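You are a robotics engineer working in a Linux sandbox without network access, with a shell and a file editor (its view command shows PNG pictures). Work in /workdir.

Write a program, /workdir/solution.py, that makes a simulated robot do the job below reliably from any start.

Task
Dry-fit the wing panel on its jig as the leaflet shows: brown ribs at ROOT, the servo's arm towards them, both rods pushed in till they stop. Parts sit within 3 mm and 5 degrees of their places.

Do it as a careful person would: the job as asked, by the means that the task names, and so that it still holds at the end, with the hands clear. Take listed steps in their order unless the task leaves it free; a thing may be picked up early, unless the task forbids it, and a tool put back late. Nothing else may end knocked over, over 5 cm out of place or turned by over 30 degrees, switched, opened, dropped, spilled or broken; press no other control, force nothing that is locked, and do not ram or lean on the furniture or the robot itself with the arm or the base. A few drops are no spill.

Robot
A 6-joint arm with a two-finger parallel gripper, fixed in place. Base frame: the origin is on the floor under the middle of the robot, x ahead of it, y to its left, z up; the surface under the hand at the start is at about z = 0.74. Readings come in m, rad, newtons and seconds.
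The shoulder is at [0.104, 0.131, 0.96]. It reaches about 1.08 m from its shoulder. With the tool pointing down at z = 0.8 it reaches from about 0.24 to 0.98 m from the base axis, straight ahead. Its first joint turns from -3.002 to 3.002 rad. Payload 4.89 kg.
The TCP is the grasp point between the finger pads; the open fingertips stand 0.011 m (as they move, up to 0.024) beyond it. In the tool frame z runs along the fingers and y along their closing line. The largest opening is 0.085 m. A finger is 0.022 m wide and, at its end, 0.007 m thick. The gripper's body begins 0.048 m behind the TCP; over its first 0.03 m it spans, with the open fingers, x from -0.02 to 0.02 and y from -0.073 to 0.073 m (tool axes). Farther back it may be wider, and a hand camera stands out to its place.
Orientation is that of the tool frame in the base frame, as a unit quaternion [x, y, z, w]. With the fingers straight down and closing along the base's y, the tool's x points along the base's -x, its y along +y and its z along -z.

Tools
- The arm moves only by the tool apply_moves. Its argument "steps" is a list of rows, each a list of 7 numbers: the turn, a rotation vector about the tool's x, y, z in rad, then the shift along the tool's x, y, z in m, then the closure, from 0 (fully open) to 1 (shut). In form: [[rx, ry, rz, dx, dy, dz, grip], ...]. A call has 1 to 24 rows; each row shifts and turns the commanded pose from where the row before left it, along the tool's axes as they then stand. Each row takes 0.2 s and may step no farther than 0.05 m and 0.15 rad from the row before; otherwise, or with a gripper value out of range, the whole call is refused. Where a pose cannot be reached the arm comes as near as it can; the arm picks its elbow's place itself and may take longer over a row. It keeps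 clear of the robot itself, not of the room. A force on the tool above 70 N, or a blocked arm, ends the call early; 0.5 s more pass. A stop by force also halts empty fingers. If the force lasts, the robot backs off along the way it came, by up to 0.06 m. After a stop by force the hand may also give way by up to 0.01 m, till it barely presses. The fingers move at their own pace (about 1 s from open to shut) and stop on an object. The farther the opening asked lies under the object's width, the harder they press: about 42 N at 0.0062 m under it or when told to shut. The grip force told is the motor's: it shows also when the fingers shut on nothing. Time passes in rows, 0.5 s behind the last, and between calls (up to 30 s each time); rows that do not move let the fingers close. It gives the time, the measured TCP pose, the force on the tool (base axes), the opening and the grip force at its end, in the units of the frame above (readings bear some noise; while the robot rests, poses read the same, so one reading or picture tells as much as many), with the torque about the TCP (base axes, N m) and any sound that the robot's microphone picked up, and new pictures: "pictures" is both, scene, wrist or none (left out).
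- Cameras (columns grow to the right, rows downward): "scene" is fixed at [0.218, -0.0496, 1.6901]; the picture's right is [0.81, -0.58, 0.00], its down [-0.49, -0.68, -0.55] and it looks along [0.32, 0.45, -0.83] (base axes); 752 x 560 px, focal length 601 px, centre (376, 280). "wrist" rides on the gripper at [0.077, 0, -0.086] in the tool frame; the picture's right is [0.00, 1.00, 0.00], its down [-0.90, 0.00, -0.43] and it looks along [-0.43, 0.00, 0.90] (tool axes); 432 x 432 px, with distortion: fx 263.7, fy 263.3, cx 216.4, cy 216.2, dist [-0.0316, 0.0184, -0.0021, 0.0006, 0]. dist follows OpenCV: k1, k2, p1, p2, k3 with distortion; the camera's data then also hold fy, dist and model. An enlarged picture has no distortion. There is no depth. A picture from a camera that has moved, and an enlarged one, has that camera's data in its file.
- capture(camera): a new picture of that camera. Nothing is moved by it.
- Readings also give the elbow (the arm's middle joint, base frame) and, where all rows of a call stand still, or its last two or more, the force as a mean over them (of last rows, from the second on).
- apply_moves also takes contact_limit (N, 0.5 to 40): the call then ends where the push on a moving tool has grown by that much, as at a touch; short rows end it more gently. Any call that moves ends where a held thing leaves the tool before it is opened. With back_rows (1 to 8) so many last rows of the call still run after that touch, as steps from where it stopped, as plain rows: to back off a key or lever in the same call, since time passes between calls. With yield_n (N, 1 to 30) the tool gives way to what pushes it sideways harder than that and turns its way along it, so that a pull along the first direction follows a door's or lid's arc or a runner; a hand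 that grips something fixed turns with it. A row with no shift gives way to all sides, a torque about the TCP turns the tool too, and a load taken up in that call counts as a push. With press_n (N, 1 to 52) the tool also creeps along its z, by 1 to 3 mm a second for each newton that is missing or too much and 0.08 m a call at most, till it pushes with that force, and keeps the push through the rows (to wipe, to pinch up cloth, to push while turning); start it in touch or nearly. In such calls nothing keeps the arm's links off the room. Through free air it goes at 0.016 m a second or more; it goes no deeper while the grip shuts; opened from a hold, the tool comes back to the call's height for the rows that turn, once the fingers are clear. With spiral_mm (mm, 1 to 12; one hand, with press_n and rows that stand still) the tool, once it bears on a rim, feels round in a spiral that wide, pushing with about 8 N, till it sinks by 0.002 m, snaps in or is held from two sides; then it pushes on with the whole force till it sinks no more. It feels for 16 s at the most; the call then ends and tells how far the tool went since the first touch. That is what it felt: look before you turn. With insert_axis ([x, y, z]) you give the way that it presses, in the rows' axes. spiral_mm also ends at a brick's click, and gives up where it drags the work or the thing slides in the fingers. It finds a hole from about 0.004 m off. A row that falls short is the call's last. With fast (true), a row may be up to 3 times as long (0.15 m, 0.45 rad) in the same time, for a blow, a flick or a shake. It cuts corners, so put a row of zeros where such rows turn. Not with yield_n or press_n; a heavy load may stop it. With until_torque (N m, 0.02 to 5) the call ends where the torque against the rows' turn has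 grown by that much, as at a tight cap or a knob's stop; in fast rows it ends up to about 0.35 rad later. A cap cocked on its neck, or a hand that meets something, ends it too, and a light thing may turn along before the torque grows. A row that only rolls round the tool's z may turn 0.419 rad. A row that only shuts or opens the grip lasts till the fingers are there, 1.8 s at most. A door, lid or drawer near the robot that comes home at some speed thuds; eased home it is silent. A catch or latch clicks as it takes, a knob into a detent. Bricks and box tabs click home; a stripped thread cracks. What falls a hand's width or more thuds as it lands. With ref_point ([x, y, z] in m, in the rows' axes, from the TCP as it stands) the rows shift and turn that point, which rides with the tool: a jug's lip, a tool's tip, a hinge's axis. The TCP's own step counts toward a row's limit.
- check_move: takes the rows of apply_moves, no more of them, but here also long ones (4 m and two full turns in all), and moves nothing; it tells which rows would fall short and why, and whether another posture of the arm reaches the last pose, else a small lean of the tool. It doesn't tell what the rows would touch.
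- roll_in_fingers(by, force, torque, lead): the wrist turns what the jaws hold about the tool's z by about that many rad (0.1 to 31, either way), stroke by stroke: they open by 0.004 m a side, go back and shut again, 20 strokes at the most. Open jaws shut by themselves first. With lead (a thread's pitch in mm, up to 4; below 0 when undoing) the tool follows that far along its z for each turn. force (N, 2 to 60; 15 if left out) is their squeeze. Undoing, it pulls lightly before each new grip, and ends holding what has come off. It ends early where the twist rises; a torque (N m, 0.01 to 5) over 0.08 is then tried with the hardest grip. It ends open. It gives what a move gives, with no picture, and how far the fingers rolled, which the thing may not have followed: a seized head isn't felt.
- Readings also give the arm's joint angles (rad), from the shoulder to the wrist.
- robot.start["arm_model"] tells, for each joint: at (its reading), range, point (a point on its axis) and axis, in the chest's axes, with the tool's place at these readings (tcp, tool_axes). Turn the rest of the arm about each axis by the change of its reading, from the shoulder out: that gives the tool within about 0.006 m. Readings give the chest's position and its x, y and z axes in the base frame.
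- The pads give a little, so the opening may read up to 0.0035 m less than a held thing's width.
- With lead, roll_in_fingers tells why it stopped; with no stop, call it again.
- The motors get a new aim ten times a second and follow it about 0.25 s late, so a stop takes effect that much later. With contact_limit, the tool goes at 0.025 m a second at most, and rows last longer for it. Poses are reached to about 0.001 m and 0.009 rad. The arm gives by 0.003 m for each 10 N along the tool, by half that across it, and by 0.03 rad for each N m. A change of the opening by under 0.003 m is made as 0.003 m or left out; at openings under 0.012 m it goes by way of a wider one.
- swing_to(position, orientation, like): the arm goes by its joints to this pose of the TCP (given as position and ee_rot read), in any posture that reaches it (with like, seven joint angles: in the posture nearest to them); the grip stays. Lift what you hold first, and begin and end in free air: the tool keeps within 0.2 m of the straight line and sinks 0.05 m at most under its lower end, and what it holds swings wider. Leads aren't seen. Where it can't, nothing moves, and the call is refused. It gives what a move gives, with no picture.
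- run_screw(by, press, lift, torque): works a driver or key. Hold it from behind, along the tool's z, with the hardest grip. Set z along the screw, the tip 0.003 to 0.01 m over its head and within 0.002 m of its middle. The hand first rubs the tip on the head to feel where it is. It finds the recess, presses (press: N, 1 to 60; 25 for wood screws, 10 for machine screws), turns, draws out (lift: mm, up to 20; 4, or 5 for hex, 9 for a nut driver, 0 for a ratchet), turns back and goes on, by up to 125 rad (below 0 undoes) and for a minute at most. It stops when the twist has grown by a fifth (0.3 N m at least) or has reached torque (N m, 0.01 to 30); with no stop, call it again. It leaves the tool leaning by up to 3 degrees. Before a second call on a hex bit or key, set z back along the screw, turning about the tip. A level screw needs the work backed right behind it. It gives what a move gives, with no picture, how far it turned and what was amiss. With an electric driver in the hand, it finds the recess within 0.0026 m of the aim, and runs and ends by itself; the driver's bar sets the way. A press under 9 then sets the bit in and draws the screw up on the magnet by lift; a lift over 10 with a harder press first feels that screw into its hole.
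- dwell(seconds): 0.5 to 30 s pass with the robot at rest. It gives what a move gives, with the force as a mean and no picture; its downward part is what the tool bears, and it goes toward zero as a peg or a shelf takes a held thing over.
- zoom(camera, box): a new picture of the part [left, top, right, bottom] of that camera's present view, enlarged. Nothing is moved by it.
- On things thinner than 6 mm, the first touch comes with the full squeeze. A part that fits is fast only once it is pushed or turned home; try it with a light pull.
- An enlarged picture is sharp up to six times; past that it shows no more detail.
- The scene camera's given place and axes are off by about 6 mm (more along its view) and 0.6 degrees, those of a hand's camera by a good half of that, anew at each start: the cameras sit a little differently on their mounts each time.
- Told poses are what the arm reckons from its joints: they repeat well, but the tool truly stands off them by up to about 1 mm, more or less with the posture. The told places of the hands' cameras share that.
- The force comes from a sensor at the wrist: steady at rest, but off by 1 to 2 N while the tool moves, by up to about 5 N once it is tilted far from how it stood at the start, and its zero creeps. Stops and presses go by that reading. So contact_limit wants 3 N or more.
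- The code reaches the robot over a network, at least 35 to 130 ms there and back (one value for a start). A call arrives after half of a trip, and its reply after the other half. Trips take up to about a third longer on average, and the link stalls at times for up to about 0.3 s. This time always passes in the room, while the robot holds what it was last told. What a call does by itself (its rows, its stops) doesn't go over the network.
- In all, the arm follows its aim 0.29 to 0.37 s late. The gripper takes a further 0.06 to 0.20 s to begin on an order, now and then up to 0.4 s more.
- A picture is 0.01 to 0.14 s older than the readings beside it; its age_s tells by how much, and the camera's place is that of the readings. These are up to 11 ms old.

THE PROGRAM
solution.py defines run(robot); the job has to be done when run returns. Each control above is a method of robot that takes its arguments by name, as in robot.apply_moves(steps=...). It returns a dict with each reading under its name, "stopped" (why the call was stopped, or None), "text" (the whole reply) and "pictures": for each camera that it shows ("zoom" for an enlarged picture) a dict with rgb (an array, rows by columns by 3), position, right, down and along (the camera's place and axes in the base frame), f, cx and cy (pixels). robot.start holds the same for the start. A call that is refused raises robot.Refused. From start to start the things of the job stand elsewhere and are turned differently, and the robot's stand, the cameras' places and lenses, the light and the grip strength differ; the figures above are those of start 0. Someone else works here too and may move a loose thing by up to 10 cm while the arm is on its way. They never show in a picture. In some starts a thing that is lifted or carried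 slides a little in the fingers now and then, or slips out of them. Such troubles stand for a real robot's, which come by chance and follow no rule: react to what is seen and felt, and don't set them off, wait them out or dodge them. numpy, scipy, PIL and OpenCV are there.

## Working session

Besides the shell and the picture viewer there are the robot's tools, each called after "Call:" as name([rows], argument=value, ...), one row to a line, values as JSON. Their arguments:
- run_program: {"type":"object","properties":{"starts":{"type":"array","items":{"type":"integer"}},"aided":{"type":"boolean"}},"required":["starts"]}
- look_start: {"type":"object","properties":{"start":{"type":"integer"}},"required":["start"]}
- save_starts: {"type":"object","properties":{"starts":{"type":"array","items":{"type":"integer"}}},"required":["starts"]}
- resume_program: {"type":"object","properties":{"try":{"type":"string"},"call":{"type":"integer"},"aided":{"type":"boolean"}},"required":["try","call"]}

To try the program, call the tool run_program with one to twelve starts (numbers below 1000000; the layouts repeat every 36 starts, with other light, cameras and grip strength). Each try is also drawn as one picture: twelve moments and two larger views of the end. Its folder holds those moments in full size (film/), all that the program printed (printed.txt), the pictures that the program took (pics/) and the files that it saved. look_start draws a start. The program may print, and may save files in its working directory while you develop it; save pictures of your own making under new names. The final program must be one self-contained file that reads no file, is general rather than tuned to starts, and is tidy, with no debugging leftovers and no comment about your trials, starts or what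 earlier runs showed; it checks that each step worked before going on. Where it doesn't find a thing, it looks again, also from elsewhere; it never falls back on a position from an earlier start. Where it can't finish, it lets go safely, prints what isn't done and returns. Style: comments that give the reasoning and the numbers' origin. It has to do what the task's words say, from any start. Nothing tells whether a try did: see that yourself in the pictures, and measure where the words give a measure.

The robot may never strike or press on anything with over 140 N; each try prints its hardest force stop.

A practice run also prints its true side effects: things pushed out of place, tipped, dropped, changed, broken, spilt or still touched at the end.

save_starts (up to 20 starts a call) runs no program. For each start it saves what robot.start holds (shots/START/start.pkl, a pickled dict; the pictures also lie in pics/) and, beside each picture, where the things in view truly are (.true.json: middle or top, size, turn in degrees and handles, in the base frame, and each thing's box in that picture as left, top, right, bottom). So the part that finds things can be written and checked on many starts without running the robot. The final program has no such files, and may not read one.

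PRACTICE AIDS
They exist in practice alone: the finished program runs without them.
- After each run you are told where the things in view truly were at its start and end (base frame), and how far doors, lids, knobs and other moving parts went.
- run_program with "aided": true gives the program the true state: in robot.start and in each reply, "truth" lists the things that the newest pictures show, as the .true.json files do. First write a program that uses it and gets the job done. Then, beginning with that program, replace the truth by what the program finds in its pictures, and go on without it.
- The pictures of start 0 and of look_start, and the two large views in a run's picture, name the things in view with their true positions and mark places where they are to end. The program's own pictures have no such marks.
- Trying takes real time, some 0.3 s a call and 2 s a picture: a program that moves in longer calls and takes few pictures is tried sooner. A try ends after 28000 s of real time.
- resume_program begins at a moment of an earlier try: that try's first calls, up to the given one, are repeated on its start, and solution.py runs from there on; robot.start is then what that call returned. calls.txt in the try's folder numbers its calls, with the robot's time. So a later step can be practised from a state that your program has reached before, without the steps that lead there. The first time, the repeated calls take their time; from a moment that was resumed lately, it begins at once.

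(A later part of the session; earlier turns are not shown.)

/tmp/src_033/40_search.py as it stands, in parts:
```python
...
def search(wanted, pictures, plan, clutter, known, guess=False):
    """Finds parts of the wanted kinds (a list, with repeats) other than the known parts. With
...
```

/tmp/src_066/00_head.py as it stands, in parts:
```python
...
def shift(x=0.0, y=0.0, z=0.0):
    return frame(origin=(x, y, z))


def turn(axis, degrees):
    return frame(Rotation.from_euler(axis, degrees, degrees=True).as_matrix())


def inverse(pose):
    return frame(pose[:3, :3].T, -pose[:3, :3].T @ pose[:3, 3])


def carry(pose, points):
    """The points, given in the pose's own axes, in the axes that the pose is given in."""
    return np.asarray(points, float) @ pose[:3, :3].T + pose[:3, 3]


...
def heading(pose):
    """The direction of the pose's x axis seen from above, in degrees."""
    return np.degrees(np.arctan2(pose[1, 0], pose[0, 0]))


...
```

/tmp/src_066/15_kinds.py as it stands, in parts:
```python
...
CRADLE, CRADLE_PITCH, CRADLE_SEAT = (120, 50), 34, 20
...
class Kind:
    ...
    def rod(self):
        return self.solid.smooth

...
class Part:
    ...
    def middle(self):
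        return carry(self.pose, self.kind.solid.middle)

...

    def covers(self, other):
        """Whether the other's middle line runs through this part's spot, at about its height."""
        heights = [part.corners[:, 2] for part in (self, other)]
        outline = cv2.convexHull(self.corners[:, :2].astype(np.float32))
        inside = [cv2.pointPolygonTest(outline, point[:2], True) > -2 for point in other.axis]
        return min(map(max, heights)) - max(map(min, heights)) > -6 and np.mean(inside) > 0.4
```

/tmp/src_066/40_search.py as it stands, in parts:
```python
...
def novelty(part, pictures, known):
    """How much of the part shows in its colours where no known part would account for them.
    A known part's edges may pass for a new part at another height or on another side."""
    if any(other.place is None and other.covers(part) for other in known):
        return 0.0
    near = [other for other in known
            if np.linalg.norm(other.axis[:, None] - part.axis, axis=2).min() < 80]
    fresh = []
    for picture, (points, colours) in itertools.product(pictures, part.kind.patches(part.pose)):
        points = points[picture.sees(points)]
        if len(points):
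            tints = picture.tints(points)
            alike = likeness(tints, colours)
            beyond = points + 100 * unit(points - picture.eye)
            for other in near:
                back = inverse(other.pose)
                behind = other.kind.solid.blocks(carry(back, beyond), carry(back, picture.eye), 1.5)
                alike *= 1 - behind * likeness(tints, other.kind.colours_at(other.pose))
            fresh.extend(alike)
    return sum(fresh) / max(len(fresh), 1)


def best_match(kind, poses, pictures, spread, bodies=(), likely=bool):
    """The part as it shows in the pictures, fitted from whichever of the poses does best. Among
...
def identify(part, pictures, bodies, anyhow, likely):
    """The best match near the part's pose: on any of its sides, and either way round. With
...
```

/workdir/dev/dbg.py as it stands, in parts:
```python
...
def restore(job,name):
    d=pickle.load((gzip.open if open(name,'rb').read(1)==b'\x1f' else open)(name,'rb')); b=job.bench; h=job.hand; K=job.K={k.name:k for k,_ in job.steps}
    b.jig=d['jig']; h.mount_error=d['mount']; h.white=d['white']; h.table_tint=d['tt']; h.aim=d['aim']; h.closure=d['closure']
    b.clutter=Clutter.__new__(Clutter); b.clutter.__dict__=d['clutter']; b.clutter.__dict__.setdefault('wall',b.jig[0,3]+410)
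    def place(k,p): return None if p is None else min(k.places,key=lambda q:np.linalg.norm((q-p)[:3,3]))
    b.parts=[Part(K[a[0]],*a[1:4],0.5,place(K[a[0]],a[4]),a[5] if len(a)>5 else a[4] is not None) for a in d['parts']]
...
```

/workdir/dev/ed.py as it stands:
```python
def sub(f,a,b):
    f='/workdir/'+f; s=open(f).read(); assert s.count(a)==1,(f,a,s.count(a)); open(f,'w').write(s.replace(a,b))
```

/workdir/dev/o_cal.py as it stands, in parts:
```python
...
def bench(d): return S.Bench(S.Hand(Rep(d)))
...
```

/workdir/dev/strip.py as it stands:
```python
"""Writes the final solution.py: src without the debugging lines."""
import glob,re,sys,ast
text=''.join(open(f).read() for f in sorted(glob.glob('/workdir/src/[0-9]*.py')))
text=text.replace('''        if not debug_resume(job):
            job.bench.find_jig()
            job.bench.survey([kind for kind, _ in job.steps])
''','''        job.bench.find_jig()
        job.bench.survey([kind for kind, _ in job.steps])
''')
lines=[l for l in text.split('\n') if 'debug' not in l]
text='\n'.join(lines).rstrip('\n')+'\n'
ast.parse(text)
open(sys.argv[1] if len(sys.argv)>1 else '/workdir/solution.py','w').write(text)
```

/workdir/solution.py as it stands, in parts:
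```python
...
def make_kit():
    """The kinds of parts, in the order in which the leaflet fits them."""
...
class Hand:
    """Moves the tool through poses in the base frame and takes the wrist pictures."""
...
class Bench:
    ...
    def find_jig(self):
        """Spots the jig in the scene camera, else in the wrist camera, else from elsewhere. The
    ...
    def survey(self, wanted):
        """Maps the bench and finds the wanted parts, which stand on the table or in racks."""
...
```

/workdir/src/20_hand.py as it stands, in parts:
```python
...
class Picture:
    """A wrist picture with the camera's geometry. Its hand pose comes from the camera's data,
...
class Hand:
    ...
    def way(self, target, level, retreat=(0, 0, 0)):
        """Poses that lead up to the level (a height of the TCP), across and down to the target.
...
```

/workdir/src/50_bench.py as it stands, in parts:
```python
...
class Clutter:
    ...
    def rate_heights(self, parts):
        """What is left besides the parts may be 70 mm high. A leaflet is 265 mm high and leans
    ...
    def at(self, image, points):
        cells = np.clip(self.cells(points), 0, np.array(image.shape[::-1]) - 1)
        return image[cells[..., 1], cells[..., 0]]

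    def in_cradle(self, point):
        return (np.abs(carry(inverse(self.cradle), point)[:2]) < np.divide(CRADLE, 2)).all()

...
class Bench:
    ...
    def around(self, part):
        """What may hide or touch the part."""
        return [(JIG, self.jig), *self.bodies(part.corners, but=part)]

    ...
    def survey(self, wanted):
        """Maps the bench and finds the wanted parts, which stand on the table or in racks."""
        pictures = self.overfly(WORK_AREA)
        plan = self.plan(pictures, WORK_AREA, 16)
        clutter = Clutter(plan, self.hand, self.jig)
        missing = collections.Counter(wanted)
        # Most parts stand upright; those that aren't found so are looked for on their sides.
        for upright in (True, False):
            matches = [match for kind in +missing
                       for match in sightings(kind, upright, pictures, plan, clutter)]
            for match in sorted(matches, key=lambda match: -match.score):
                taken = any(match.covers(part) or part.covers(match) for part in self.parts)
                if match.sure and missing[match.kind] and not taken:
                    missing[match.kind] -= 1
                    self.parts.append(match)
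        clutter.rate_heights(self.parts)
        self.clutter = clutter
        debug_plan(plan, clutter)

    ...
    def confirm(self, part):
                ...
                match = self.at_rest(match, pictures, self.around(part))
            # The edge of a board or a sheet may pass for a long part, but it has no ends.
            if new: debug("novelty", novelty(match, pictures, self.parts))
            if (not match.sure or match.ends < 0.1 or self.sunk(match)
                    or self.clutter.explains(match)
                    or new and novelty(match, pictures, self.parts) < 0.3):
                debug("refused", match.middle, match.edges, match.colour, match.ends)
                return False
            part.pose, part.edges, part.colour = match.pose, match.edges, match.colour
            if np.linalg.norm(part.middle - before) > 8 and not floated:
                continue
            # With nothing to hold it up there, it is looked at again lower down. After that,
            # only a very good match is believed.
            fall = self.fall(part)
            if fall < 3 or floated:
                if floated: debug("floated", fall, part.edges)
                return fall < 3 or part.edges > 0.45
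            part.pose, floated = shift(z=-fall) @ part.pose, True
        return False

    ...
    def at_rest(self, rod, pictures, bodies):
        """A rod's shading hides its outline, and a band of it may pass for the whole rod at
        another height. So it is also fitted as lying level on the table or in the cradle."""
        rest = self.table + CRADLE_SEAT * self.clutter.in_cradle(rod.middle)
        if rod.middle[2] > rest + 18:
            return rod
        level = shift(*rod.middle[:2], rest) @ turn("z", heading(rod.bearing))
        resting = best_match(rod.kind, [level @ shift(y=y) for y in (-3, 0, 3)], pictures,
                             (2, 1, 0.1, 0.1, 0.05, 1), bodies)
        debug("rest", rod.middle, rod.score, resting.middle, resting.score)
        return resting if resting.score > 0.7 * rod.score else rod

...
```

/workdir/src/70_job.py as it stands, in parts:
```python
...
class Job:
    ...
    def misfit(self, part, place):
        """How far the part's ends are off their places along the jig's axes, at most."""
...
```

```bash
cd /workdir; sed -n 690,760p runs/067_start166/log.txt | cut -c1-180; grep -n "match top spar" runs/067_start94/log.txt | head -12
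```

```text
match steel rod 0.11/0.59/0
match steel rod 0.12/0.59/0 0.18/0.68/6
match steel rod 0.18/0.68/7 0.17/0.68/4
match steel rod 0.18/0.68/8
novelty 0.47210488
refused [476.33 695.87 776.73] 0.18 0.6795635 0.19
try [420.52 751.67 783.  ] 0.48 0.95747787 0.96
match steel rod 0.15/0.65/0
match steel rod 0.15/0.65/0 0.14/0.65/0
match steel rod 0.15/0.65/0
novelty 0.45022807
refused [422.16 749.39 777.6 ] 0.15 0.6484038 0.10
try [234.17 587.51 737.06] 0.48 0.62856483 0.62
match steel rod 0.00/0.04/0
match steel rod 0.08/0.00/0 0.00/0.00/0
match steel rod 0.00/0.00/0
match steel rod 0.00/0.29/0 0.00/0.25/0 0.06/0.00/0
rest [235.96 588.78 736.12] 0.00 [235.96 588.78 742.72] 0.00
novelty 0.20271671
refused [235.96 588.78 742.72] 0.00 0.25044966 0.00
try [404.96 544.19 775.12] 0.33 0.7791879 0.76
match steel rod 0.35/0.69/52
match steel rod 0.38/0.74/61 0.28/0.60/27
match steel rod 0.39/0.74/64
novelty 0.69723535
seen 710 [  44.9 -130.8   11.9] h-44 tilt 3 0.39 0.7444564 mis 5.5 TRUE locating [ 1.83 -1.55 -2.29] yaw 135.0 tilt 9
MISHAP there is no room for the fingers round the steel rod
match steel rod 0.41/0.71/66
match steel rod 0.40/0.71/64 0.40/0.71/65
match steel rod 0.41/0.71/64
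seen 715 [  44.7 -130.7    8.9] h-44 tilt 0 0.41 0.7099214 mis 2.3 TRUE locating [ 2.08 -1.47  0.71] yaw 135.0 tilt 9
push stopped in row 11: the force on the tool [ 2.2 -0.6  0.7] [  45.44 -208.73   28.8 ]
match steel rod 0.44/0.70/72
match steel rod 0.44/0.70/73
seen 725 [  44.9 -130.8    8.5] h-44 tilt 0 0.44 0.69898283 mis 2.2 TRUE locating [ 1.81 -1.57  1.15] yaw 135.0 tilt 9
match servo 0.26/0.88/39
match servo 0.27/0.88/42
match tip plate 0.57/0.61/101
match tip plate 0.57/0.61/100
match top spar 0.60/0.92/183
match top spar 0.60/0.92/184
match top spar 0.58/0.90/174
match top spar 0.58/0.90/171
match black rod 0.46/0.77/77
match black rod 0.47/0.77/78
match steel rod 0.40/0.70/61
match steel rod 0.40/0.70/61
END tip plate [  0.9 154.1  17.9] -45.00 tilt 0
END pale rib [  1.5 109.5  14. ] -45.00 tilt 0
END pale rib [ 1.3 65.7 14.1] -45.00 tilt 0
END pale rib [ 1.1 21.9 14.2] -45.00 tilt 0
END pale rib [  1.  -22.   14.3] -45.00 tilt 0
END pale rib [  0.8 -65.8  14.4] -45.00 tilt 0
END root rib [  -0.1 -110.4   14.5] -45.00 tilt 0
END root rib [  -0.2 -154.2   14.7] -45.00 tilt 0
END slotted spar [-32.2   0.    7.3] 135.00 tilt 0
END slotted spar [28.6 -0.2  7.3] 135.00 tilt 0
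END leading edge strip [-76.7  -0.5   8.3] -45.00 tilt 0
END trailing edge strip [78.1 -0.4  6.3] -45.00 tilt 0
END top spar [-31.5  -4.9  24.3] -45.00 tilt 0
END top spar [27.9 -5.1 19.3] -45.00 tilt 90
END wing joiner rod [ -18.5 -132.9   12.6] 135.00 tilt 9
END locating rod [  45.1 -133.2    9.6] 135.00 tilt 9
68:match top spar 0.64/0.88/194
69:match top spar 0.43/0.32/14
70:match top spar 0.29/0.01/0
71:match top spar 0.27/0.01/0
72:match top spar 0.54/0.51/36
600:match top spar 0.60/0.72/132
601:match top spar 0.59/0.71/128 0.69/0.94/204 0.68/0.94/201 0.57/0.59/103
602:match top spar 0.68/0.94/201 0.68/0.94/202
603:match top spar 0.68/0.94/201
604:match top spar 0.67/0.93/203
605:match top spar 0.66/0.93/202 0.69/0.93/213
606:match top spar 0.66/0.93/202
```

```bash
cd /workdir; sed -n 640,692p runs/067_start166/log.txt | cut -c1-180; grep -n "^6[6-9][0-9]\|^7[01][0-9]" runs/067_start166/moves.txt | cut -c1-200; ls runs/067_start166/pics | awk -F_ '$1>670 && $1<712' | grep png | tr '\n' ' '
```

```text
thread  [-0.4  0.2  0. ] 69.03
   jig [-0.07  0.01 -0.03] 0.47 miss [ -0.3  -26.87   0.06] [0.06 0.01 0.15]
push stopped in row 16: the force on the tool [ 1.3 -1.2  0.6] [ -18.2  -208.62   31.07]
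match black rod 0.47/0.80/81
match black rod 0.47/0.81/83
seen 643 [ -18.6 -130.7   12.6] h-44 tilt 1 0.47 0.8127687 mis 2.3 TRUE wing joi [ 1.64 -1.56 -0.05] yaw 135.0 tilt 9
===== steel rod 643
match steel rod 0.39/0.79/71
match steel rod 0.39/0.79/71 0.39/0.79/70
match steel rod 0.39/0.79/70
match steel rod 0.33/0.85/59 0.36/0.86/67 0.16/0.46/2
rest [478.32 654.8  760.86] 0.31 [478.2  655.   762.71] 0.31
seen 647 [ 176.1 -106.2    5.3] h135 tilt 0 0.36 0.862188 mis 131.2 TRUE locating [-0.2   0.    0.29] yaw -45.0 tilt 7
plan [461.89 671.21 784.37   0.     0.   134.48] 3.75 18.04 6.04
match steel rod 0.59/0.90/93
hover [ 0.41 -0.08 -0.68  0.    0.15 -0.1 ]
grip None 5.90 6.04 21.60 [-0.5  0.1  0.7] [-0.74  0.69 -0.24]
match steel rod 0.60/0.62/33
held [ 0.   -0.03 -0.05 -0.   -0.01  0.06] 0.60
truth 659 locating rod [0.66 0.06 0.86] [0.66 0.1  0.91] 135.00 7
   jig [ 0.   -0.01 -0.  ] 0.36 miss [-0.38  0.34  7.64] [0.28 0.02 0.19]
   jig [ 0.   -0.03 -0.  ] 0.50 miss [-0.09  0.05  0.55] [0.27 0.02 0.19]
   jig [-0.    0.03  0.  ] 0.42 miss [-0.33 -0.06  0.54] [0.27 0.02 0.2 ]
   jig [ 0. -0. -0.] 0.51 miss [0.45 0.04 0.44] [0.27 0.02 0.2 ]
   jig [0.   0.01 0.  ] 0.44 miss [-0.36 -0.12 -0.36] [0.27 0.02 0.19]
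thread  [0.5 0.  0.4] 68.79
   jig [0. 0. 0.] 0.00 miss [ -0.06 -27.16  -0.52] [0.27 0.02 0.2 ]
push stopped in row 16: the force on the tool [ 1.4 -1.5  0.4] [  44.87 -208.72   28.4 ]
match steel rod 0.27/0.60/26
match steel rod 0.35/0.48/34
refused [405.35 545.25 761.75] 0.35 0.4806469 0.18
match steel rod 0.10/0.46/0
match steel rod 0.17/0.42/5
match steel rod 0.26/0.85/28
match steel rod 0.17/0.44/2
match steel rod 0.10/0.46/0
match steel rod 0.17/0.42/5
match steel rod 0.22/0.38/7
match steel rod 0.48/0.63/48
match steel rod 0.10/0.46/0
match steel rod 0.17/0.42/5
match steel rod 0.55/0.92/169
match steel rod 0.48/0.96/98
match steel rod 0.53/0.95/53
match steel rod 0.17/0.12/0
match steel rod 0.33/0.78/70
match steel rod 0.33/0.78/70
match steel rod 0.35/0.57/60
match steel rod 0.22/0.66/23
try [480.25 691.39 784.24] 0.55 0.9215374 0.92
match steel rod 0.11/0.59/0
match steel rod 0.12/0.59/0 0.18/0.68/6
match steel rod 0.18/0.68/7 0.17/0.68/4
367:661 apply_moves 4 {} t=1047.1 [490.4 458.4 788.7] gap 5.9 F [0.1 0.  0.5] T [0.   0.03 0.03] 
368:663 apply_moves 3 {} t=1048.4 [490.3 458.1 788.7] gap 5.9 F [0.2 0.2 0.8] T [-0.05  0.06  0.03] 
369:665 apply_moves 3 {} t=1049.8 [490.8 458.8 788.6] gap 5.9 F [-0.2  0.6  0.3] T [-0.09  0.    0.04] 
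370:667 apply_moves 3 {} t=1051.2 [490.6 458.1 787.8] gap 5.9 F [-0.1  0.8  0.4] T [-0.11  0.01  0.02] 
371:669 apply_moves 24 {'contact_limit': 5} t=1056.7 [464.8 484.  787.8] gap 5.9 F [ 0.4 -0.2  0.6] T [0.02 0.06 0.03] 
372:670 apply_moves 23 {'contact_limit': 5} t=1062.0 [441.7 506.7 787.7] gap 5.9 F [0.5 0.  0.4] T [0.   0.09 0.02] 
373:672 apply_moves 2 {} t=1063.4 [441.7 506.7 787.7] gap 12.9 F [0.3 0.1 0.2] T [0.01 0.06 0.03] 
374:673 apply_moves 7 {} t=1065.5 [441.8 506.5 832.9] gap 12.9 F [0.1 0.  0.1] T [-0.01  0.04  0.  ] 
375:674 apply_moves 2 {} t=1067.0 [441.9 506.5 832.9] gap 0.0 F [0.1 0.  0.2] T [-0.01  0.03  0.01] 
376:675 apply_moves 7 {} t=1069.1 [484.2 464.7 804.8] gap 0.0 F [0.5 1.2 0.6] T [-0.17  0.09  0.05] 
377:676 apply_moves 11 {'contact_limit': 4} t=1072.0 [484.2 464.4 785. ] gap 0.0 F [0.  0.2 0.8] T [-0.02  0.02  0.04] 
378:677 apply_moves 24 {'contact_limit': 5} t=1077.5 [467.2 481.6 785.5] gap 0.0 F [0.3 0.7 0.8] T [-0.1   0.04  0.03] 
379:678 apply_moves 18 {'contact_limit': 5} t=1081.4 [458.5 489.6 785.6] gap 0.0 F [ 1.4 -1.5  0.4] T [-0.01  0.02  0.03] stopped in row 16: the force on the tool changed by as much as was asked; the 
380:679 apply_moves 7 {} t=1083.5 [463.6 484.2 830. ] gap 0.0 F [ 0.3  0.6 -0.1] T [-0.09  0.07  0.02] 
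381:680 apply_moves 17 {} t=1087.6 [389.7 527.6 866.9] gap 0.0 F [0.8 0.2 0.5] T [-0.02  0.14  0.03] 
382:681 apply_moves 2 {} t=1090.0 [389.7 527.6 866.8] gap 85.0 F [0.5 0.2 0.3] T [-0.03  0.1   0.03] 
383:683 apply_moves 9 {} t=1092.5 [473.8 613.6 889.2] gap 85.0 F [ 0.2 -0.5  0.1] T [0.07 0.05 0.03] 
384:685 apply_moves 2 {} t=1094.0 [473.9 613.6 889.3] gap 85.0 F [ 0.2 -0.4  0.2] T [0.06 0.05 0.04] 
385:686 apply_moves 17 {} t=1098.1 [ 366.8  594.7 1083.2] gap 85.0 F [ 0.3  0.6 -0.1] T [-0.1   0.07  0.01] 
386:689 apply_moves 9 {} t=1100.7 [ 458.6  503.2 1082.1] gap 85.0 F [0.3 0.7 0.1] T [-0.12  0.09  0.04] 
387:692 apply_moves 9 {} t=1103.3 [ 550.7  411.7 1081. ] gap 85.0 F [0.  0.5 0.1] T [-0.07  0.01  0.01] 
388:695 apply_moves 17 {} t=1109.0 [464.7 676.5 883.3] gap 85.0 F [ 0.3  0.2 -0.1] T [-0.05  0.06  0.03] 
389:697 apply_moves 8 {} t=1111.3 [537.6 741.8 921.7] gap 85.0 F [ 0.6 -0.1  0. ] T [-0.01  0.08  0.03] 
390:699 apply_moves 9 {} t=1114.5 [405.1 736.4 882.4] gap 85.0 F [1.  1.1 0.3] T [-0.16  0.16  0.03] 
391:701 apply_moves 8 {} t=1116.8 [479.9 801.5 920.5] gap 85.0 F [0.4 0.  0.2] T [-0.02  0.07  0.04] 
392:703 apply_moves 17 {} t=1121.5 [249.3 572.9 836.6] gap 85.0 F [0.2 0.6 0.7] T [-0.09  0.05  0.04] 
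393:705 apply_moves 9 {} t=1124.0 [163.  657.8 859.9] gap 85.0 F [0.3 0.  0. ] T [0.01 0.06 0.03] 
394:707 apply_moves 17 {} t=1128.4 [390.2 529.2 874.2] gap 85.0 F [ 0.6  0.4 -0.2] T [-0.09  0.12  0.03] 
395:709 apply_moves 9 {} t=1131.0 [474.9 614.6 897.9] gap 85.0 F [-0.6  0.1 -0.1] T [-0.03 -0.07  0.04] 
396:711 apply_moves 2 {} t=1134.1 [474.8 614.6 897.9] gap 85.0 F [-0.7  0.1  0. ] T [-0.03 -0.09  0.04] 
397:712 apply_moves 9 {} t=1136.7 [388.5 529.1 868.2] gap 85.0 F [ 0.1  0.5 -0.4] T [-0.07  0.03  0.03] 
398:714 apply_moves 9 {} t=1139.2 [472.7 615.2 891.9] gap 85.0 F [ 0.1 -0.2  0. ] T [0.02 0.   0.03] 
399:716 apply_moves 2 {} t=1142.2 [472.7 615.2 892. ] gap 0.0 F [-0.1 -0.2  0.2] T [ 0.02 -0.02  0.03] 
400:717 apply_moves 17 {} t=1146.3 [463.  485.6 805.7] gap 0.0 F [ 0.6  0.6 -0.1] T [-0.11  0.1   0.04] 
401:718 apply_moves 12 {'contact_limit': 4} t=1149.4 [463.2 485.9 786.1] gap 0.0 F [0.5 0.  0.1] T [0.   0.08 0.03] 
402:719 apply_moves 12 {'contact_limit': 5} t=1152.1 [458.9 490.  786. ] gap 0.0 F [ 2.2 -0.6  0.7] T [-0.16  0.07  0.03] stopped in row 11: the force on the tool changed by as much as was asked; the 
677_zoom.png 678_wrist.png 680_wrist.png 683_wrist.png 694_zoom.png 696_zoom.png 698_zoom.png 700_zoom.png 704_wrist.png 707_wrist.png 
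```

```bash
cd /workdir; python3 - <<'EOF'
import sys; sys.path.insert(0,'dev')
from ed import sub
sub('src/15_kinds.py','''    def covers(self, other):
        """Whether the other's middle line runs through this part's spot, at about its height."""
''','''    def covers(self, other, share):
        """Whether more than this share of the other's middle line runs through this part's spot,
        at about its height."""
''')
sub('src/15_kinds.py','np.mean(inside) > 0.4','np.mean(inside) > share')
sub('src/40_search.py','other.covers(part) for','other.covers(part, 0.4) for')
sub('src/50_bench.py','''                taken = any(match.covers(part) or part.covers(match) for part in self.parts)
''','''                taken = any(match.covers(part, 0.1) or part.covers(match, 0.1)
                            for part in self.parts)
''')
sub('src/50_bench.py','''            part.pose, part.edges, part.colour = match.pose, match.edges, match.colour
''','''            part.pose, part.edges, part.colour = match.pose, match.edges, match.colour
            # If the survey missed it, it was mapped as clutter and would stand in its own way.
            if self.clutter.at(self.clutter.things, part.axis).any():
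                self.clutter.rate_heights([part])
''')
sub('src/50_bench.py','''        another height. So it is also fitted as lying level on the table or in the cradle."""
        rest = self.table + CRADLE_SEAT * self.clutter.in_cradle(rod.middle)
        if rod.middle[2] > rest + 18:
            return rod
        level = shift(*rod.middle[:2], rest) @ turn("z", heading(rod.bearing))
        resting = best_match(rod.kind, [level @ shift(y=y) for y in (-3, 0, 3)], pictures,
                             (2, 1, 0.1, 0.1, 0.05, 1), bodies)
''','''        another height. So it is also fitted as lying in its holes, on the table or in the cradle,
        whichever is near."""
        place = self.jig @ rod.kind.places[0]
        rest = self.table + CRADLE_SEAT * self.clutter.in_cradle(rod.middle)
        offsets = carry(inverse(place), rod.axis)
        if (np.abs(offsets[:, 1:]) < (5, 9)).all():             # on the ribs, it is 12 mm higher
            poses, sideways = [place @ shift(offsets[:, 0].mean())], 0.3
        elif rod.middle[2] < rest + 18:
            level = shift(*rod.middle[:2], rest) @ turn("z", heading(rod.bearing))
            poses, sideways = [level @ shift(y=y) for y in (-3, 0, 3)], 1
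        else:
            return rod
        resting = best_match(rod.kind, poses, pictures, (2, sideways, 0.1, 0.1, 0.05, sideways),
                             bodies)
''')
EOF
ls dev; grep -n "rod" src/10_shapes.py src/15_kinds.py | cut -c1-170; sed -n 1,40p dev/o_cal.py
```

```text
ba0.py
ba1.py
build.sh
dbg.py
drop.py
drop.txt
ed.py
flip.py
he0.pkl
he007.pkl
lg.sh
lib0.py
lint.py
meas.py
meas2.py
mk_bench.py
mode.txt
mont.py
o_bench.py
o_cal.py
o_cal2.py
o_col.py
o_face.py
o_fall.py
o_flat.py
o_grip.py
o_jig.py
o_ov.py
o_rod.py
o_search.py
o_servo.py
o_slide.py
o_te.py
o_top.py
off.py
pp.py
reach.py
resume.txt
ribs.py
strip.py
sum.py
t_base.py
t_inner.py
t_ins.py
t_look.py
t_noise.py
t_reach.py
t_roll.py
t_scene.py
t_survey.py
src/10_shapes.py:7:    return np.array(list(itertools.product(xs, ys, zs)), float)
src/10_shapes.py:92:        for cell, (a, b) in itertools.product(self.cells, self.EDGES):
src/10_shapes.py:152:    for sx, sy in itertools.product((-1, 1), repeat=2):
src/10_shapes.py:166:def rod_solid(diameter):
src/10_shapes.py:167:    """A rod as a bar of 14 sides."""
src/10_shapes.py:178:        for sx, sy in itertools.product((-1, 1), repeat=2):
src/15_kinds.py:9:# The rods' holder: its plate, the rods' distance in it, and their undersides' height.
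src/15_kinds.py:50:    def rod(self):
src/15_kinds.py:130:    # A rod stops on the first pale rib, which has no holes. It is held 42 mm from its tail,
src/15_kinds.py:133:    rods = (("black rod", 8, [(-0.02, 0.07, -0.7), (-0.02, 0.02, -1.9)]),
src/15_kinds.py:134:            ("steel rod", 6, [(-0.01, 0.02, 0.2), (-0.06, -0.02, -0.9)]))
src/15_kinds.py:135:    for (name, diameter, colours), (x, z) in zip(rods, ROD_HOLES):
src/15_kinds.py:136:        kit.append(Kind(name, rod_solid(diameter), colours,
"""Replays find_jig + calibrate on the pictures of a try. usage: o_cal.py <run dirs>"""
import sys,glob,json,numpy as np,os,importlib.util,time
from PIL import Image
src=''.join(open(f).read() for f in sorted(glob.glob('/workdir/src/[0-9]*.py')))
import types; S=types.ModuleType('S'); sys.modules['S']=S
np.set_printoptions(precision=2,suppress=True,linewidth=200)
S.debug=lambda *a:print('  ',*[('%.2f'%x if isinstance(x,float) else x) for x in a]); exec(compile(src,'src','exec'),S.__dict__)
def load(f):
    d=json.load(open(f[:-4]+'.json')); d['rgb']=np.array(Image.open(f).convert('RGB')); return d
class Rep:
    def __init__(s,d):
        s.fs=[f for f in sorted(glob.glob(d+'/pics/*.png'),key=lambda f:int(f.split('/')[-1].split('_')[0])) if not f.split('/')[-1].startswith('000')]
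        s.start=dict(position=[.6,0,1.],ee_rot=[0,1,0,0],finger_gap=.0852,force=[0,0,0])
    def capture(s,camera):
        while camera not in s.fs[0].split('/')[-1]: s.fs.pop(0)
        return dict(pictures={camera:load(s.fs.pop(0))})
    def zoom(s,camera,box): return dict(pictures=dict(zoom=load(s.fs.pop(0))))
S.Bench.go=lambda *a,**k:None
def bench(d): return S.Bench(S.Hand(Rep(d)))
if __name__=='__main__':
    fj=S.fit_jig
    def loud(pose,pictures,*a,**k):
        r=fj(pose,pictures,*a,**k); print('      fit',len(pictures),S.to_vector(r[0])*[1,1,1,57.3,57.3,57.3],'%.2f'%r[1],S.to_vector(pictures[0].owner.mount_error)*[1,1,1,57.3,57.3,57.3]); return r
    if '-v' in sys.argv: S.fit_jig=loud
    for d in [a for a in sys.argv[1:] if a[0]!='-']:
        print(d); b=bench(d)
        try: b.find_jig()
        except S.Trouble as e: print('   TROUBLE',e)
```

```bash
cd /workdir; sed -n 128,143p src/15_kinds.py; sed -n 166,172p src/10_shapes.py; cat dev/o_rod.py; ls runs/067_start166/ | tr '\n' ' '; ls runs/067_start166/pics | wc -l;  ls runs/067_start166/pics | tail -50 | grep png | tr '\n' ' '; sed -n 675,690p runs/067_start166/calls.txt | cut -c1-150
```

```text
             depths=(12, 8, 4.8), symmetric=True, **strip),
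    ]
    # A rod stops on the first pale rib, which has no holes. It is held 42 mm from its tail,
    # clear of the cradle's posts, which stand 15 to 28 mm from each end.
    middle = STATIONS[2] - 2 - ROD_LENGTH / 2
    rods = (("black rod", 8, [(-0.02, 0.07, -0.7), (-0.02, 0.02, -1.9)]),
            ("steel rod", 6, [(-0.01, 0.02, 0.2), (-0.06, -0.02, -0.9)]))
    for (name, diameter, colours), (x, z) in zip(rods, ROD_HOLES):
        kit.append(Kind(name, rod_solid(diameter), colours,
                        [shift(x, middle, z - diameter / 2) @ spanwise], entry=0,
                        depths=(diameter / 2 + 8, diameter - 0.8), stations=(-23, 0, 23),
                        symmetric=True))
    return kit


@dataclass(eq=False)
def rod_solid(diameter):
    """A rod as a bar of 14 sides."""
    angles = np.linspace(np.pi, 0, 8) * 0.998 + 0.003
    top = np.c_[np.cos(angles), 1 + np.sin(angles)] * diameter / 2
    bottom = np.c_[top[:, 0], diameter - top[:, 1]]
    return Solid(bar(top, bottom, (-ROD_LENGTH / 2, ROD_LENGTH / 2)), 3, smooth=True)

from off import *
ims=[]
for s in (0,1,8,17):
    h=Hand(FakeRobot()); pics=[load(f,h) for f in sorted(glob.glob(f'/workdir/runs/010_start{s}/pics/*zoom.png'))]
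    tr=truth(s); tp=[T for k,T,t in tr if k.name=='tip plate'][0]
    J=shift(tp[0,3]+6,tp[1,3]-292,758)
    h.white=np.array({0:[212,197.6,172],1:[181,172,152],8:[176,169,148],17:[162,158,143.5]}[s])
    plan=Plan(pics,J[:2,3]+(100,-200),J[:2,3]+(220,0),756,1.25)
    L=likeness(h.tint(cv2.GaussianBlur(plan.rgb,(0,0),.7)),KIT['black rod'].colours)
    ims+=[Image.fromarray(np.clip(plan.rgb*1.8,0,255).astype(np.uint8)).resize((288,480),Image.BICUBIC),Image.fromarray((L*255).astype(np.uint8)).resize((288,480))]
montage(ims,4)
    
for s in (0,1,8,17):
    h=Hand(FakeRobot()); pics=[load(f,h) for f in sorted(glob.glob(f'/workdir/runs/010_start{s}/pics/*zoom.png'))]
    tr=truth(s); tp=[T for k,T,t in tr if k.name=='tip plate'][0]
    J=shift(tp[0,3]+6,tp[1,3]-292,758)
    h.white=np.array({0:[212,197.6,172],1:[181,172,152],8:[176,169,148],17:[162,158,143.5]}[s])
    plan=Plan(pics,J[:2,3]+(132,-135),J[:2,3]+(162,-108),756,1.25)
    print(h.tint(plan.rgb.mean(0)).T)
calls.txt film film.png log.txt moves.txt pics plan.png printed.txt s127.pkl s133.pkl s162.pkl s168.pkl s197.pkl s201.pkl s224.pkl s228.pkl s256.pkl s261.pkl s287.pkl s292.pkl s326.pkl s331.pkl s355.pkl s361.pkl s385.pkl s391.pkl s417.pkl s423.pkl s447.pkl s453.pkl s481.pkl s486.pkl s512.pkl s519.pkl s548.pkl s579.pkl s608.pkl s61.pkl s612.pkl s643.pkl s647.pkl s710.pkl s715.pkl s725.pkl s88.pkl s94.pkl solution.py 678
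761_zoom.png 763_zoom.png 765_zoom.png 768_zoom.png 771_zoom.png 779_zoom.png 781_zoom.png 783_zoom.png 785_zoom.png 787_zoom.png 789_zoom.png 790_zoom.png 792_zoom.png 793_zoom.png 795_zoom.png 796_zoom.png 798_zoom.png 799_zoom.png 801_zoom.png 802_zoom.png 804_zoom.png 806_zoom.png 808_zoom.png 810_zoom.png 815_wrist.png 675 1069.1 s apply_moves
676 1072.0 s apply_moves
677 1077.5 s apply_moves
678 1081.4 s apply_moves
679 1083.5 s apply_moves
680 1087.6 s apply_moves
681 1090.0 s apply_moves
682 1090.0 s zoom
683 1092.5 s apply_moves
684 1092.5 s zoom
685 1094.0 s apply_moves
686 1098.1 s apply_moves
687 1098.1 s zoom
688 1098.2 s zoom
689 1100.7 s apply_moves
690 1100.7 s zoom
```

```bash
cd /workdir; python3 - <<'EOF'
import sys; sys.path.insert(0,'dev')
from ed import sub
sub('src/50_bench.py','offsets = carry(inverse(place), rod.axis)\n','offsets = carry(inverse(place), rod.axis) - rod.kind.solid.middle\n')
EOF
cat > dev/o_rod2.py <<'EOF'
"""Replays the look at a rod just after it was pushed home. usage: o_rod2.py run dirs"""
import sys,glob,json,re,numpy as np,types
from PIL import Image
src=''.join(open(f).read() for f in sorted(glob.glob('/workdir/src/[0-9]*.py')))+open('/workdir/dev/dbg.py').read()
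S=types.ModuleType('S'); sys.modules['S']=S; exec(compile(src,'src','exec'),S.__dict__)
S.debug=lambda *a:None
def load(f):
    d=json.load(open(f[:-4]+'.json')); d['rgb']=np.array(Image.open(f).convert('RGB')); return d
class R: start=dict(position=[.6,0,1.],ee_rot=[0,1,0,0],finger_gap=.0852,force=[0,0,0])
for d in sys.argv[1:]:
    try: log=open(d+'/log.txt').read()
    except OSError: continue
    calls=[l.split() for l in open(d+'/calls.txt') if l[0].isdigit()]
    shots=[int(c[0]) for c in calls if c[3] in('zoom','capture')]
    fs=[f for f in sorted(glob.glob(d+'/pics/*.png'),key=lambda f:int(f.split('/')[-1].split('_')[0])) if not f.split('/')[-1].startswith('000')]
    if len(fs)!=len(shots): print(d,'mismatch',len(fs),len(shots)); continue
    for name in ('black rod','steel rod'):
        m=re.search(r'===== %s (\d+)'%name,log)
        if not m: continue
        n0=int(m[1]); st=sorted(int(f.split('/s')[-1][:-4]) for f in glob.glob(d+'/s[0-9]*.pkl'))
        pushes=[int(l.split()[0]) for l in open(d+'/moves.txt') if int(l.split()[0])>n0 and 'gap 0.' in l and 'stopped' in l and "'contact_limit': 5" in l]
        if not pushes: continue
        n=pushes[0]; job=S.Job(R()); S.restore(job,d+'/s%d.pkl'%max(s for s in st if s<n)); b=job.bench
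        part=[p for p in b.parts if p.kind.name==name][0]; part.pose=b.jig@part.kind.places[0]; part.let_in=True
        k=[i for i,c in enumerate(shots) if c>n][:2]
        pics=[S.Picture(load(fs[i]),job.hand) for i in k]
        match=S.identify(part,pics,b.around(part),False,bool); rest=b.at_rest(match,pics,b.around(part))
        print(d[-12:],name,*['%.2f/%.2f/%.2f %s %s |'%(x.edges,x.colour,x.ends,job.misfit(x,part.kind.places[0]).round(1),x.sure) for x in (match,rest)])
EOF
python3 dev/o_rod2.py runs/067_* runs/064_* runs/062_* runs/061_* 2>&1 | tail -60
```

```text
067_start130 black rod 0.50/0.82/0.41 [0.3 1.3 3.6] True | 0.51/0.81/0.40 [0.1 1.3 0. ] True |
067_start130 steel rod 0.41/0.77/0.35 [0.2 2.4 4. ] True | 0.36/0.81/0.31 [0.3 2.8 0. ] True |
067_start166 black rod 0.47/0.81/0.37 [0.7 2.3 0.3] True | 0.48/0.81/0.41 [0.7 2.2 0. ] True |
067_start166 steel rod 0.37/0.49/0.20 [2.2 1.1 5.1] False | 0.39/0.71/0.35 [0.5 2.4 0. ] True |
/064_start20 black rod 0.49/0.74/0.45 [0.5 2.5 0.7] True | 0.50/0.73/0.48 [0.5 1.5 0. ] True |
/064_start20 steel rod 0.43/0.68/0.42 [0.8 2.3 0.5] True | 0.42/0.69/0.41 [0.7 2.4 0. ] True |
/064_start23 black rod 0.44/0.72/0.42 [0.4 2.3 3.3] True | 0.46/0.73/0.46 [0.6 2.5 0. ] True |
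/064_start23 steel rod 0.38/0.70/0.32 [0.9 2.5 1.2] True | 0.32/0.71/0.31 [0.8 2.7 0.1] True |
/064_start58 black rod 0.46/0.78/0.38 [0.7 2.2 0.6] True | 0.44/0.78/0.35 [0.7 2.5 0. ] True |
/064_start58 steel rod 0.39/0.71/0.32 [0.7 2.5 0.4] True | 0.38/0.71/0.32 [0.7 2.6 0. ] True |
/062_start73 black rod 0.48/0.81/0.46 [0.2 0.9 1.3] True | 0.45/0.80/0.40 [0.3 1.2 0. ] True |
/062_start73 steel rod 0.36/0.69/0.30 [0.1 2.7 0.9] True | 0.35/0.69/0.34 [0.  2.9 0. ] True |
/062_start75 black rod 0.50/0.68/0.49 [0.3 1.3 2.5] True | 0.48/0.71/0.44 [0.4 1.7 0. ] True |
/062_start75 steel rod 0.34/0.67/0.26 [0.8 0.3 4.3] True | 0.42/0.66/0.39 [0.5 2.3 0.1] True |
/062_start79 black rod 0.51/0.72/0.39 [0.4 1.4 3.4] True | 0.47/0.74/0.29 [0.8 1.8 0. ] True |
/062_start79 steel rod 0.37/0.51/0.21 [2.8 0.9 4.8] True | 0.37/0.66/0.29 [0.5 2.1 0. ] True |
/062_start80 black rod 0.52/0.77/0.46 [0.4 2.5 0.4] True | 0.52/0.75/0.49 [0.4 2.4 0. ] True |
/062_start80 steel rod 0.45/0.68/0.42 [0.4 2.5 0.4] True | 0.44/0.68/0.42 [0.3 2.6 0. ] True |
/062_start82 black rod 0.52/0.83/0.43 [0.3 2.3 1.1] True | 0.49/0.77/0.40 [0.2 2.7 0. ] True |
/062_start82 steel rod 0.41/0.73/0.34 [0.5 2.7 0.9] True | 0.39/0.75/0.34 [0.5 2.8 0.1] True |
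/062_start83 black rod 0.49/0.80/0.51 [0.4 0.8 5.5] True | 0.47/0.79/0.38 [0.3 1.5 0. ] True |
/062_start83 steel rod 0.43/0.69/0.34 [0.2 2.3 1.3] True | 0.38/0.73/0.34 [0.3 2.9 0. ] True |
/062_start84 black rod 0.49/0.74/0.35 [0.2 2.1 1.6] True | 0.48/0.71/0.36 [0.1 2.2 0. ] True |
/062_start84 steel rod 0.40/0.69/0.29 [0.2 2.8 1.1] True | 0.34/0.71/0.27 [0.3 3.1 0. ] True |
/062_start85 black rod 0.49/0.74/0.45 [0.2 2.2 1.1] True | 0.48/0.71/0.45 [0.1 2.5 0. ] True |
/062_start85 steel rod 0.45/0.72/0.39 [0.2 2.2 0.9] True | 0.43/0.72/0.40 [0.3 2.6 0.1] True |
/062_start86 black rod 0.50/0.78/0.49 [0.6 1.  1.3] True | 0.48/0.74/0.46 [0.6 1.4 0. ] True |
/062_start86 steel rod 0.41/0.71/0.38 [0.6 2.7 0.5] True | 0.39/0.71/0.37 [0.5 2.9 0.1] True |
/062_start87 black rod 0.44/0.77/0.41 [0.8 1.2 3.4] True | 0.45/0.77/0.41 [0.8 1.4 0. ] True |
/062_start87 steel rod 0.41/0.69/0.32 [0.5 1.4 1.2] True | 0.42/0.73/0.37 [0.4 2.6 0.1] True |
/062_start88 black rod 0.50/0.80/0.47 [0.4 0.9 1.4] True | 0.47/0.78/0.40 [0.4 1.3 0. ] True |
/062_start88 steel rod 0.44/0.71/0.42 [0.8 2.5 0.6] True | 0.42/0.71/0.43 [0.8 2.6 0.1] True |
/062_start89 black rod 0.47/0.84/0.33 [0.4 2.2 1. ] True | 0.46/0.84/0.34 [0.4 2.5 0. ] True |
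/062_start89 steel rod 0.38/0.74/0.30 [0.5 2.4 1.4] True | 0.32/0.77/0.27 [0.6 2.6 0. ] True |
runs/061_start74 mismatch 54 475
```

```bash
cd /workdir; cat > dev/o_survey.py <<'EOF'
"""Replays find_jig + survey on the pictures of a try."""
import sys; sys.path.insert(0,'/workdir/dev')
from o_cal import *
S.debug=lambda *a:None; S.debug_plan=lambda *a:None
S.Hand.open_to=lambda *a:None
for d in sys.argv[1:]:
    b=bench(d); b.find_jig(); kinds=[k for k in S.make_kit() for _ in k.places]
    b.hand.aim=b.jig@S.shift(0,0,110)
    b.survey(kinds)
    print(d,len(b.parts),'of',len(kinds))
    for p in b.parts:
        if p.kind.name=='top spar' or p.score<0.3: print('   ',p.kind.name,p.middle,'%.2f/%.2f'%(p.edges,p.colour),p.upright,b.clutter.at(b.clutter.heights,p.axis).max())
EOF
time python3 dev/o_survey.py runs/067_start94 runs/067_start130 runs/064_start20; python3 dev/strip.py; python3 dev/lint.py solution.py; wc solution.py
```

```text
runs/067_start94 17 of 18
    top spar [542.81 249.91 742.92] 0.64/0.88 True 0.0
    black rod [452.4  628.28 763.82] 0.27/0.89 True 0.0
runs/067_start130 18 of 18
    top spar [535.08 241.2  743.41] 0.77/0.94 True 0.0
    top spar [624.87 358.49 742.98] 0.68/0.96 True 0.0
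    black rod [452.27 628.74 764.46] 0.33/0.90 True 0.0
runs/064_start20 18 of 18
    top spar [644.14  23.75 754.47] 0.80/0.97 True 0.0
    top spar [722.65 -63.36 743.28] 0.80/0.97 True 0.0
    black rod [713.96 275.14 764.08] 0.34/0.85 True 0.0
unused in paint 326 {'points'}
unused in paint 372 {'pose'}
never used: ['__init__', 'run', '__post_init__']
start [0-9] 2226         # The fingers are 22 mm wide, and start 8 mm behind the tail. Behind a top spar they
runs?\b 503         """Whether more than this share of the other's middle line runs through this part's spot,
runs?\b 1190     """Maps of what isn't part of the kit: racks, the leaflet, other people's things. They run
runs?\b 2403 def run(robot):
  2413  15579 123589 solution.py
real	0m50.799s
user	1m6.074s
sys	0m1.969s
```

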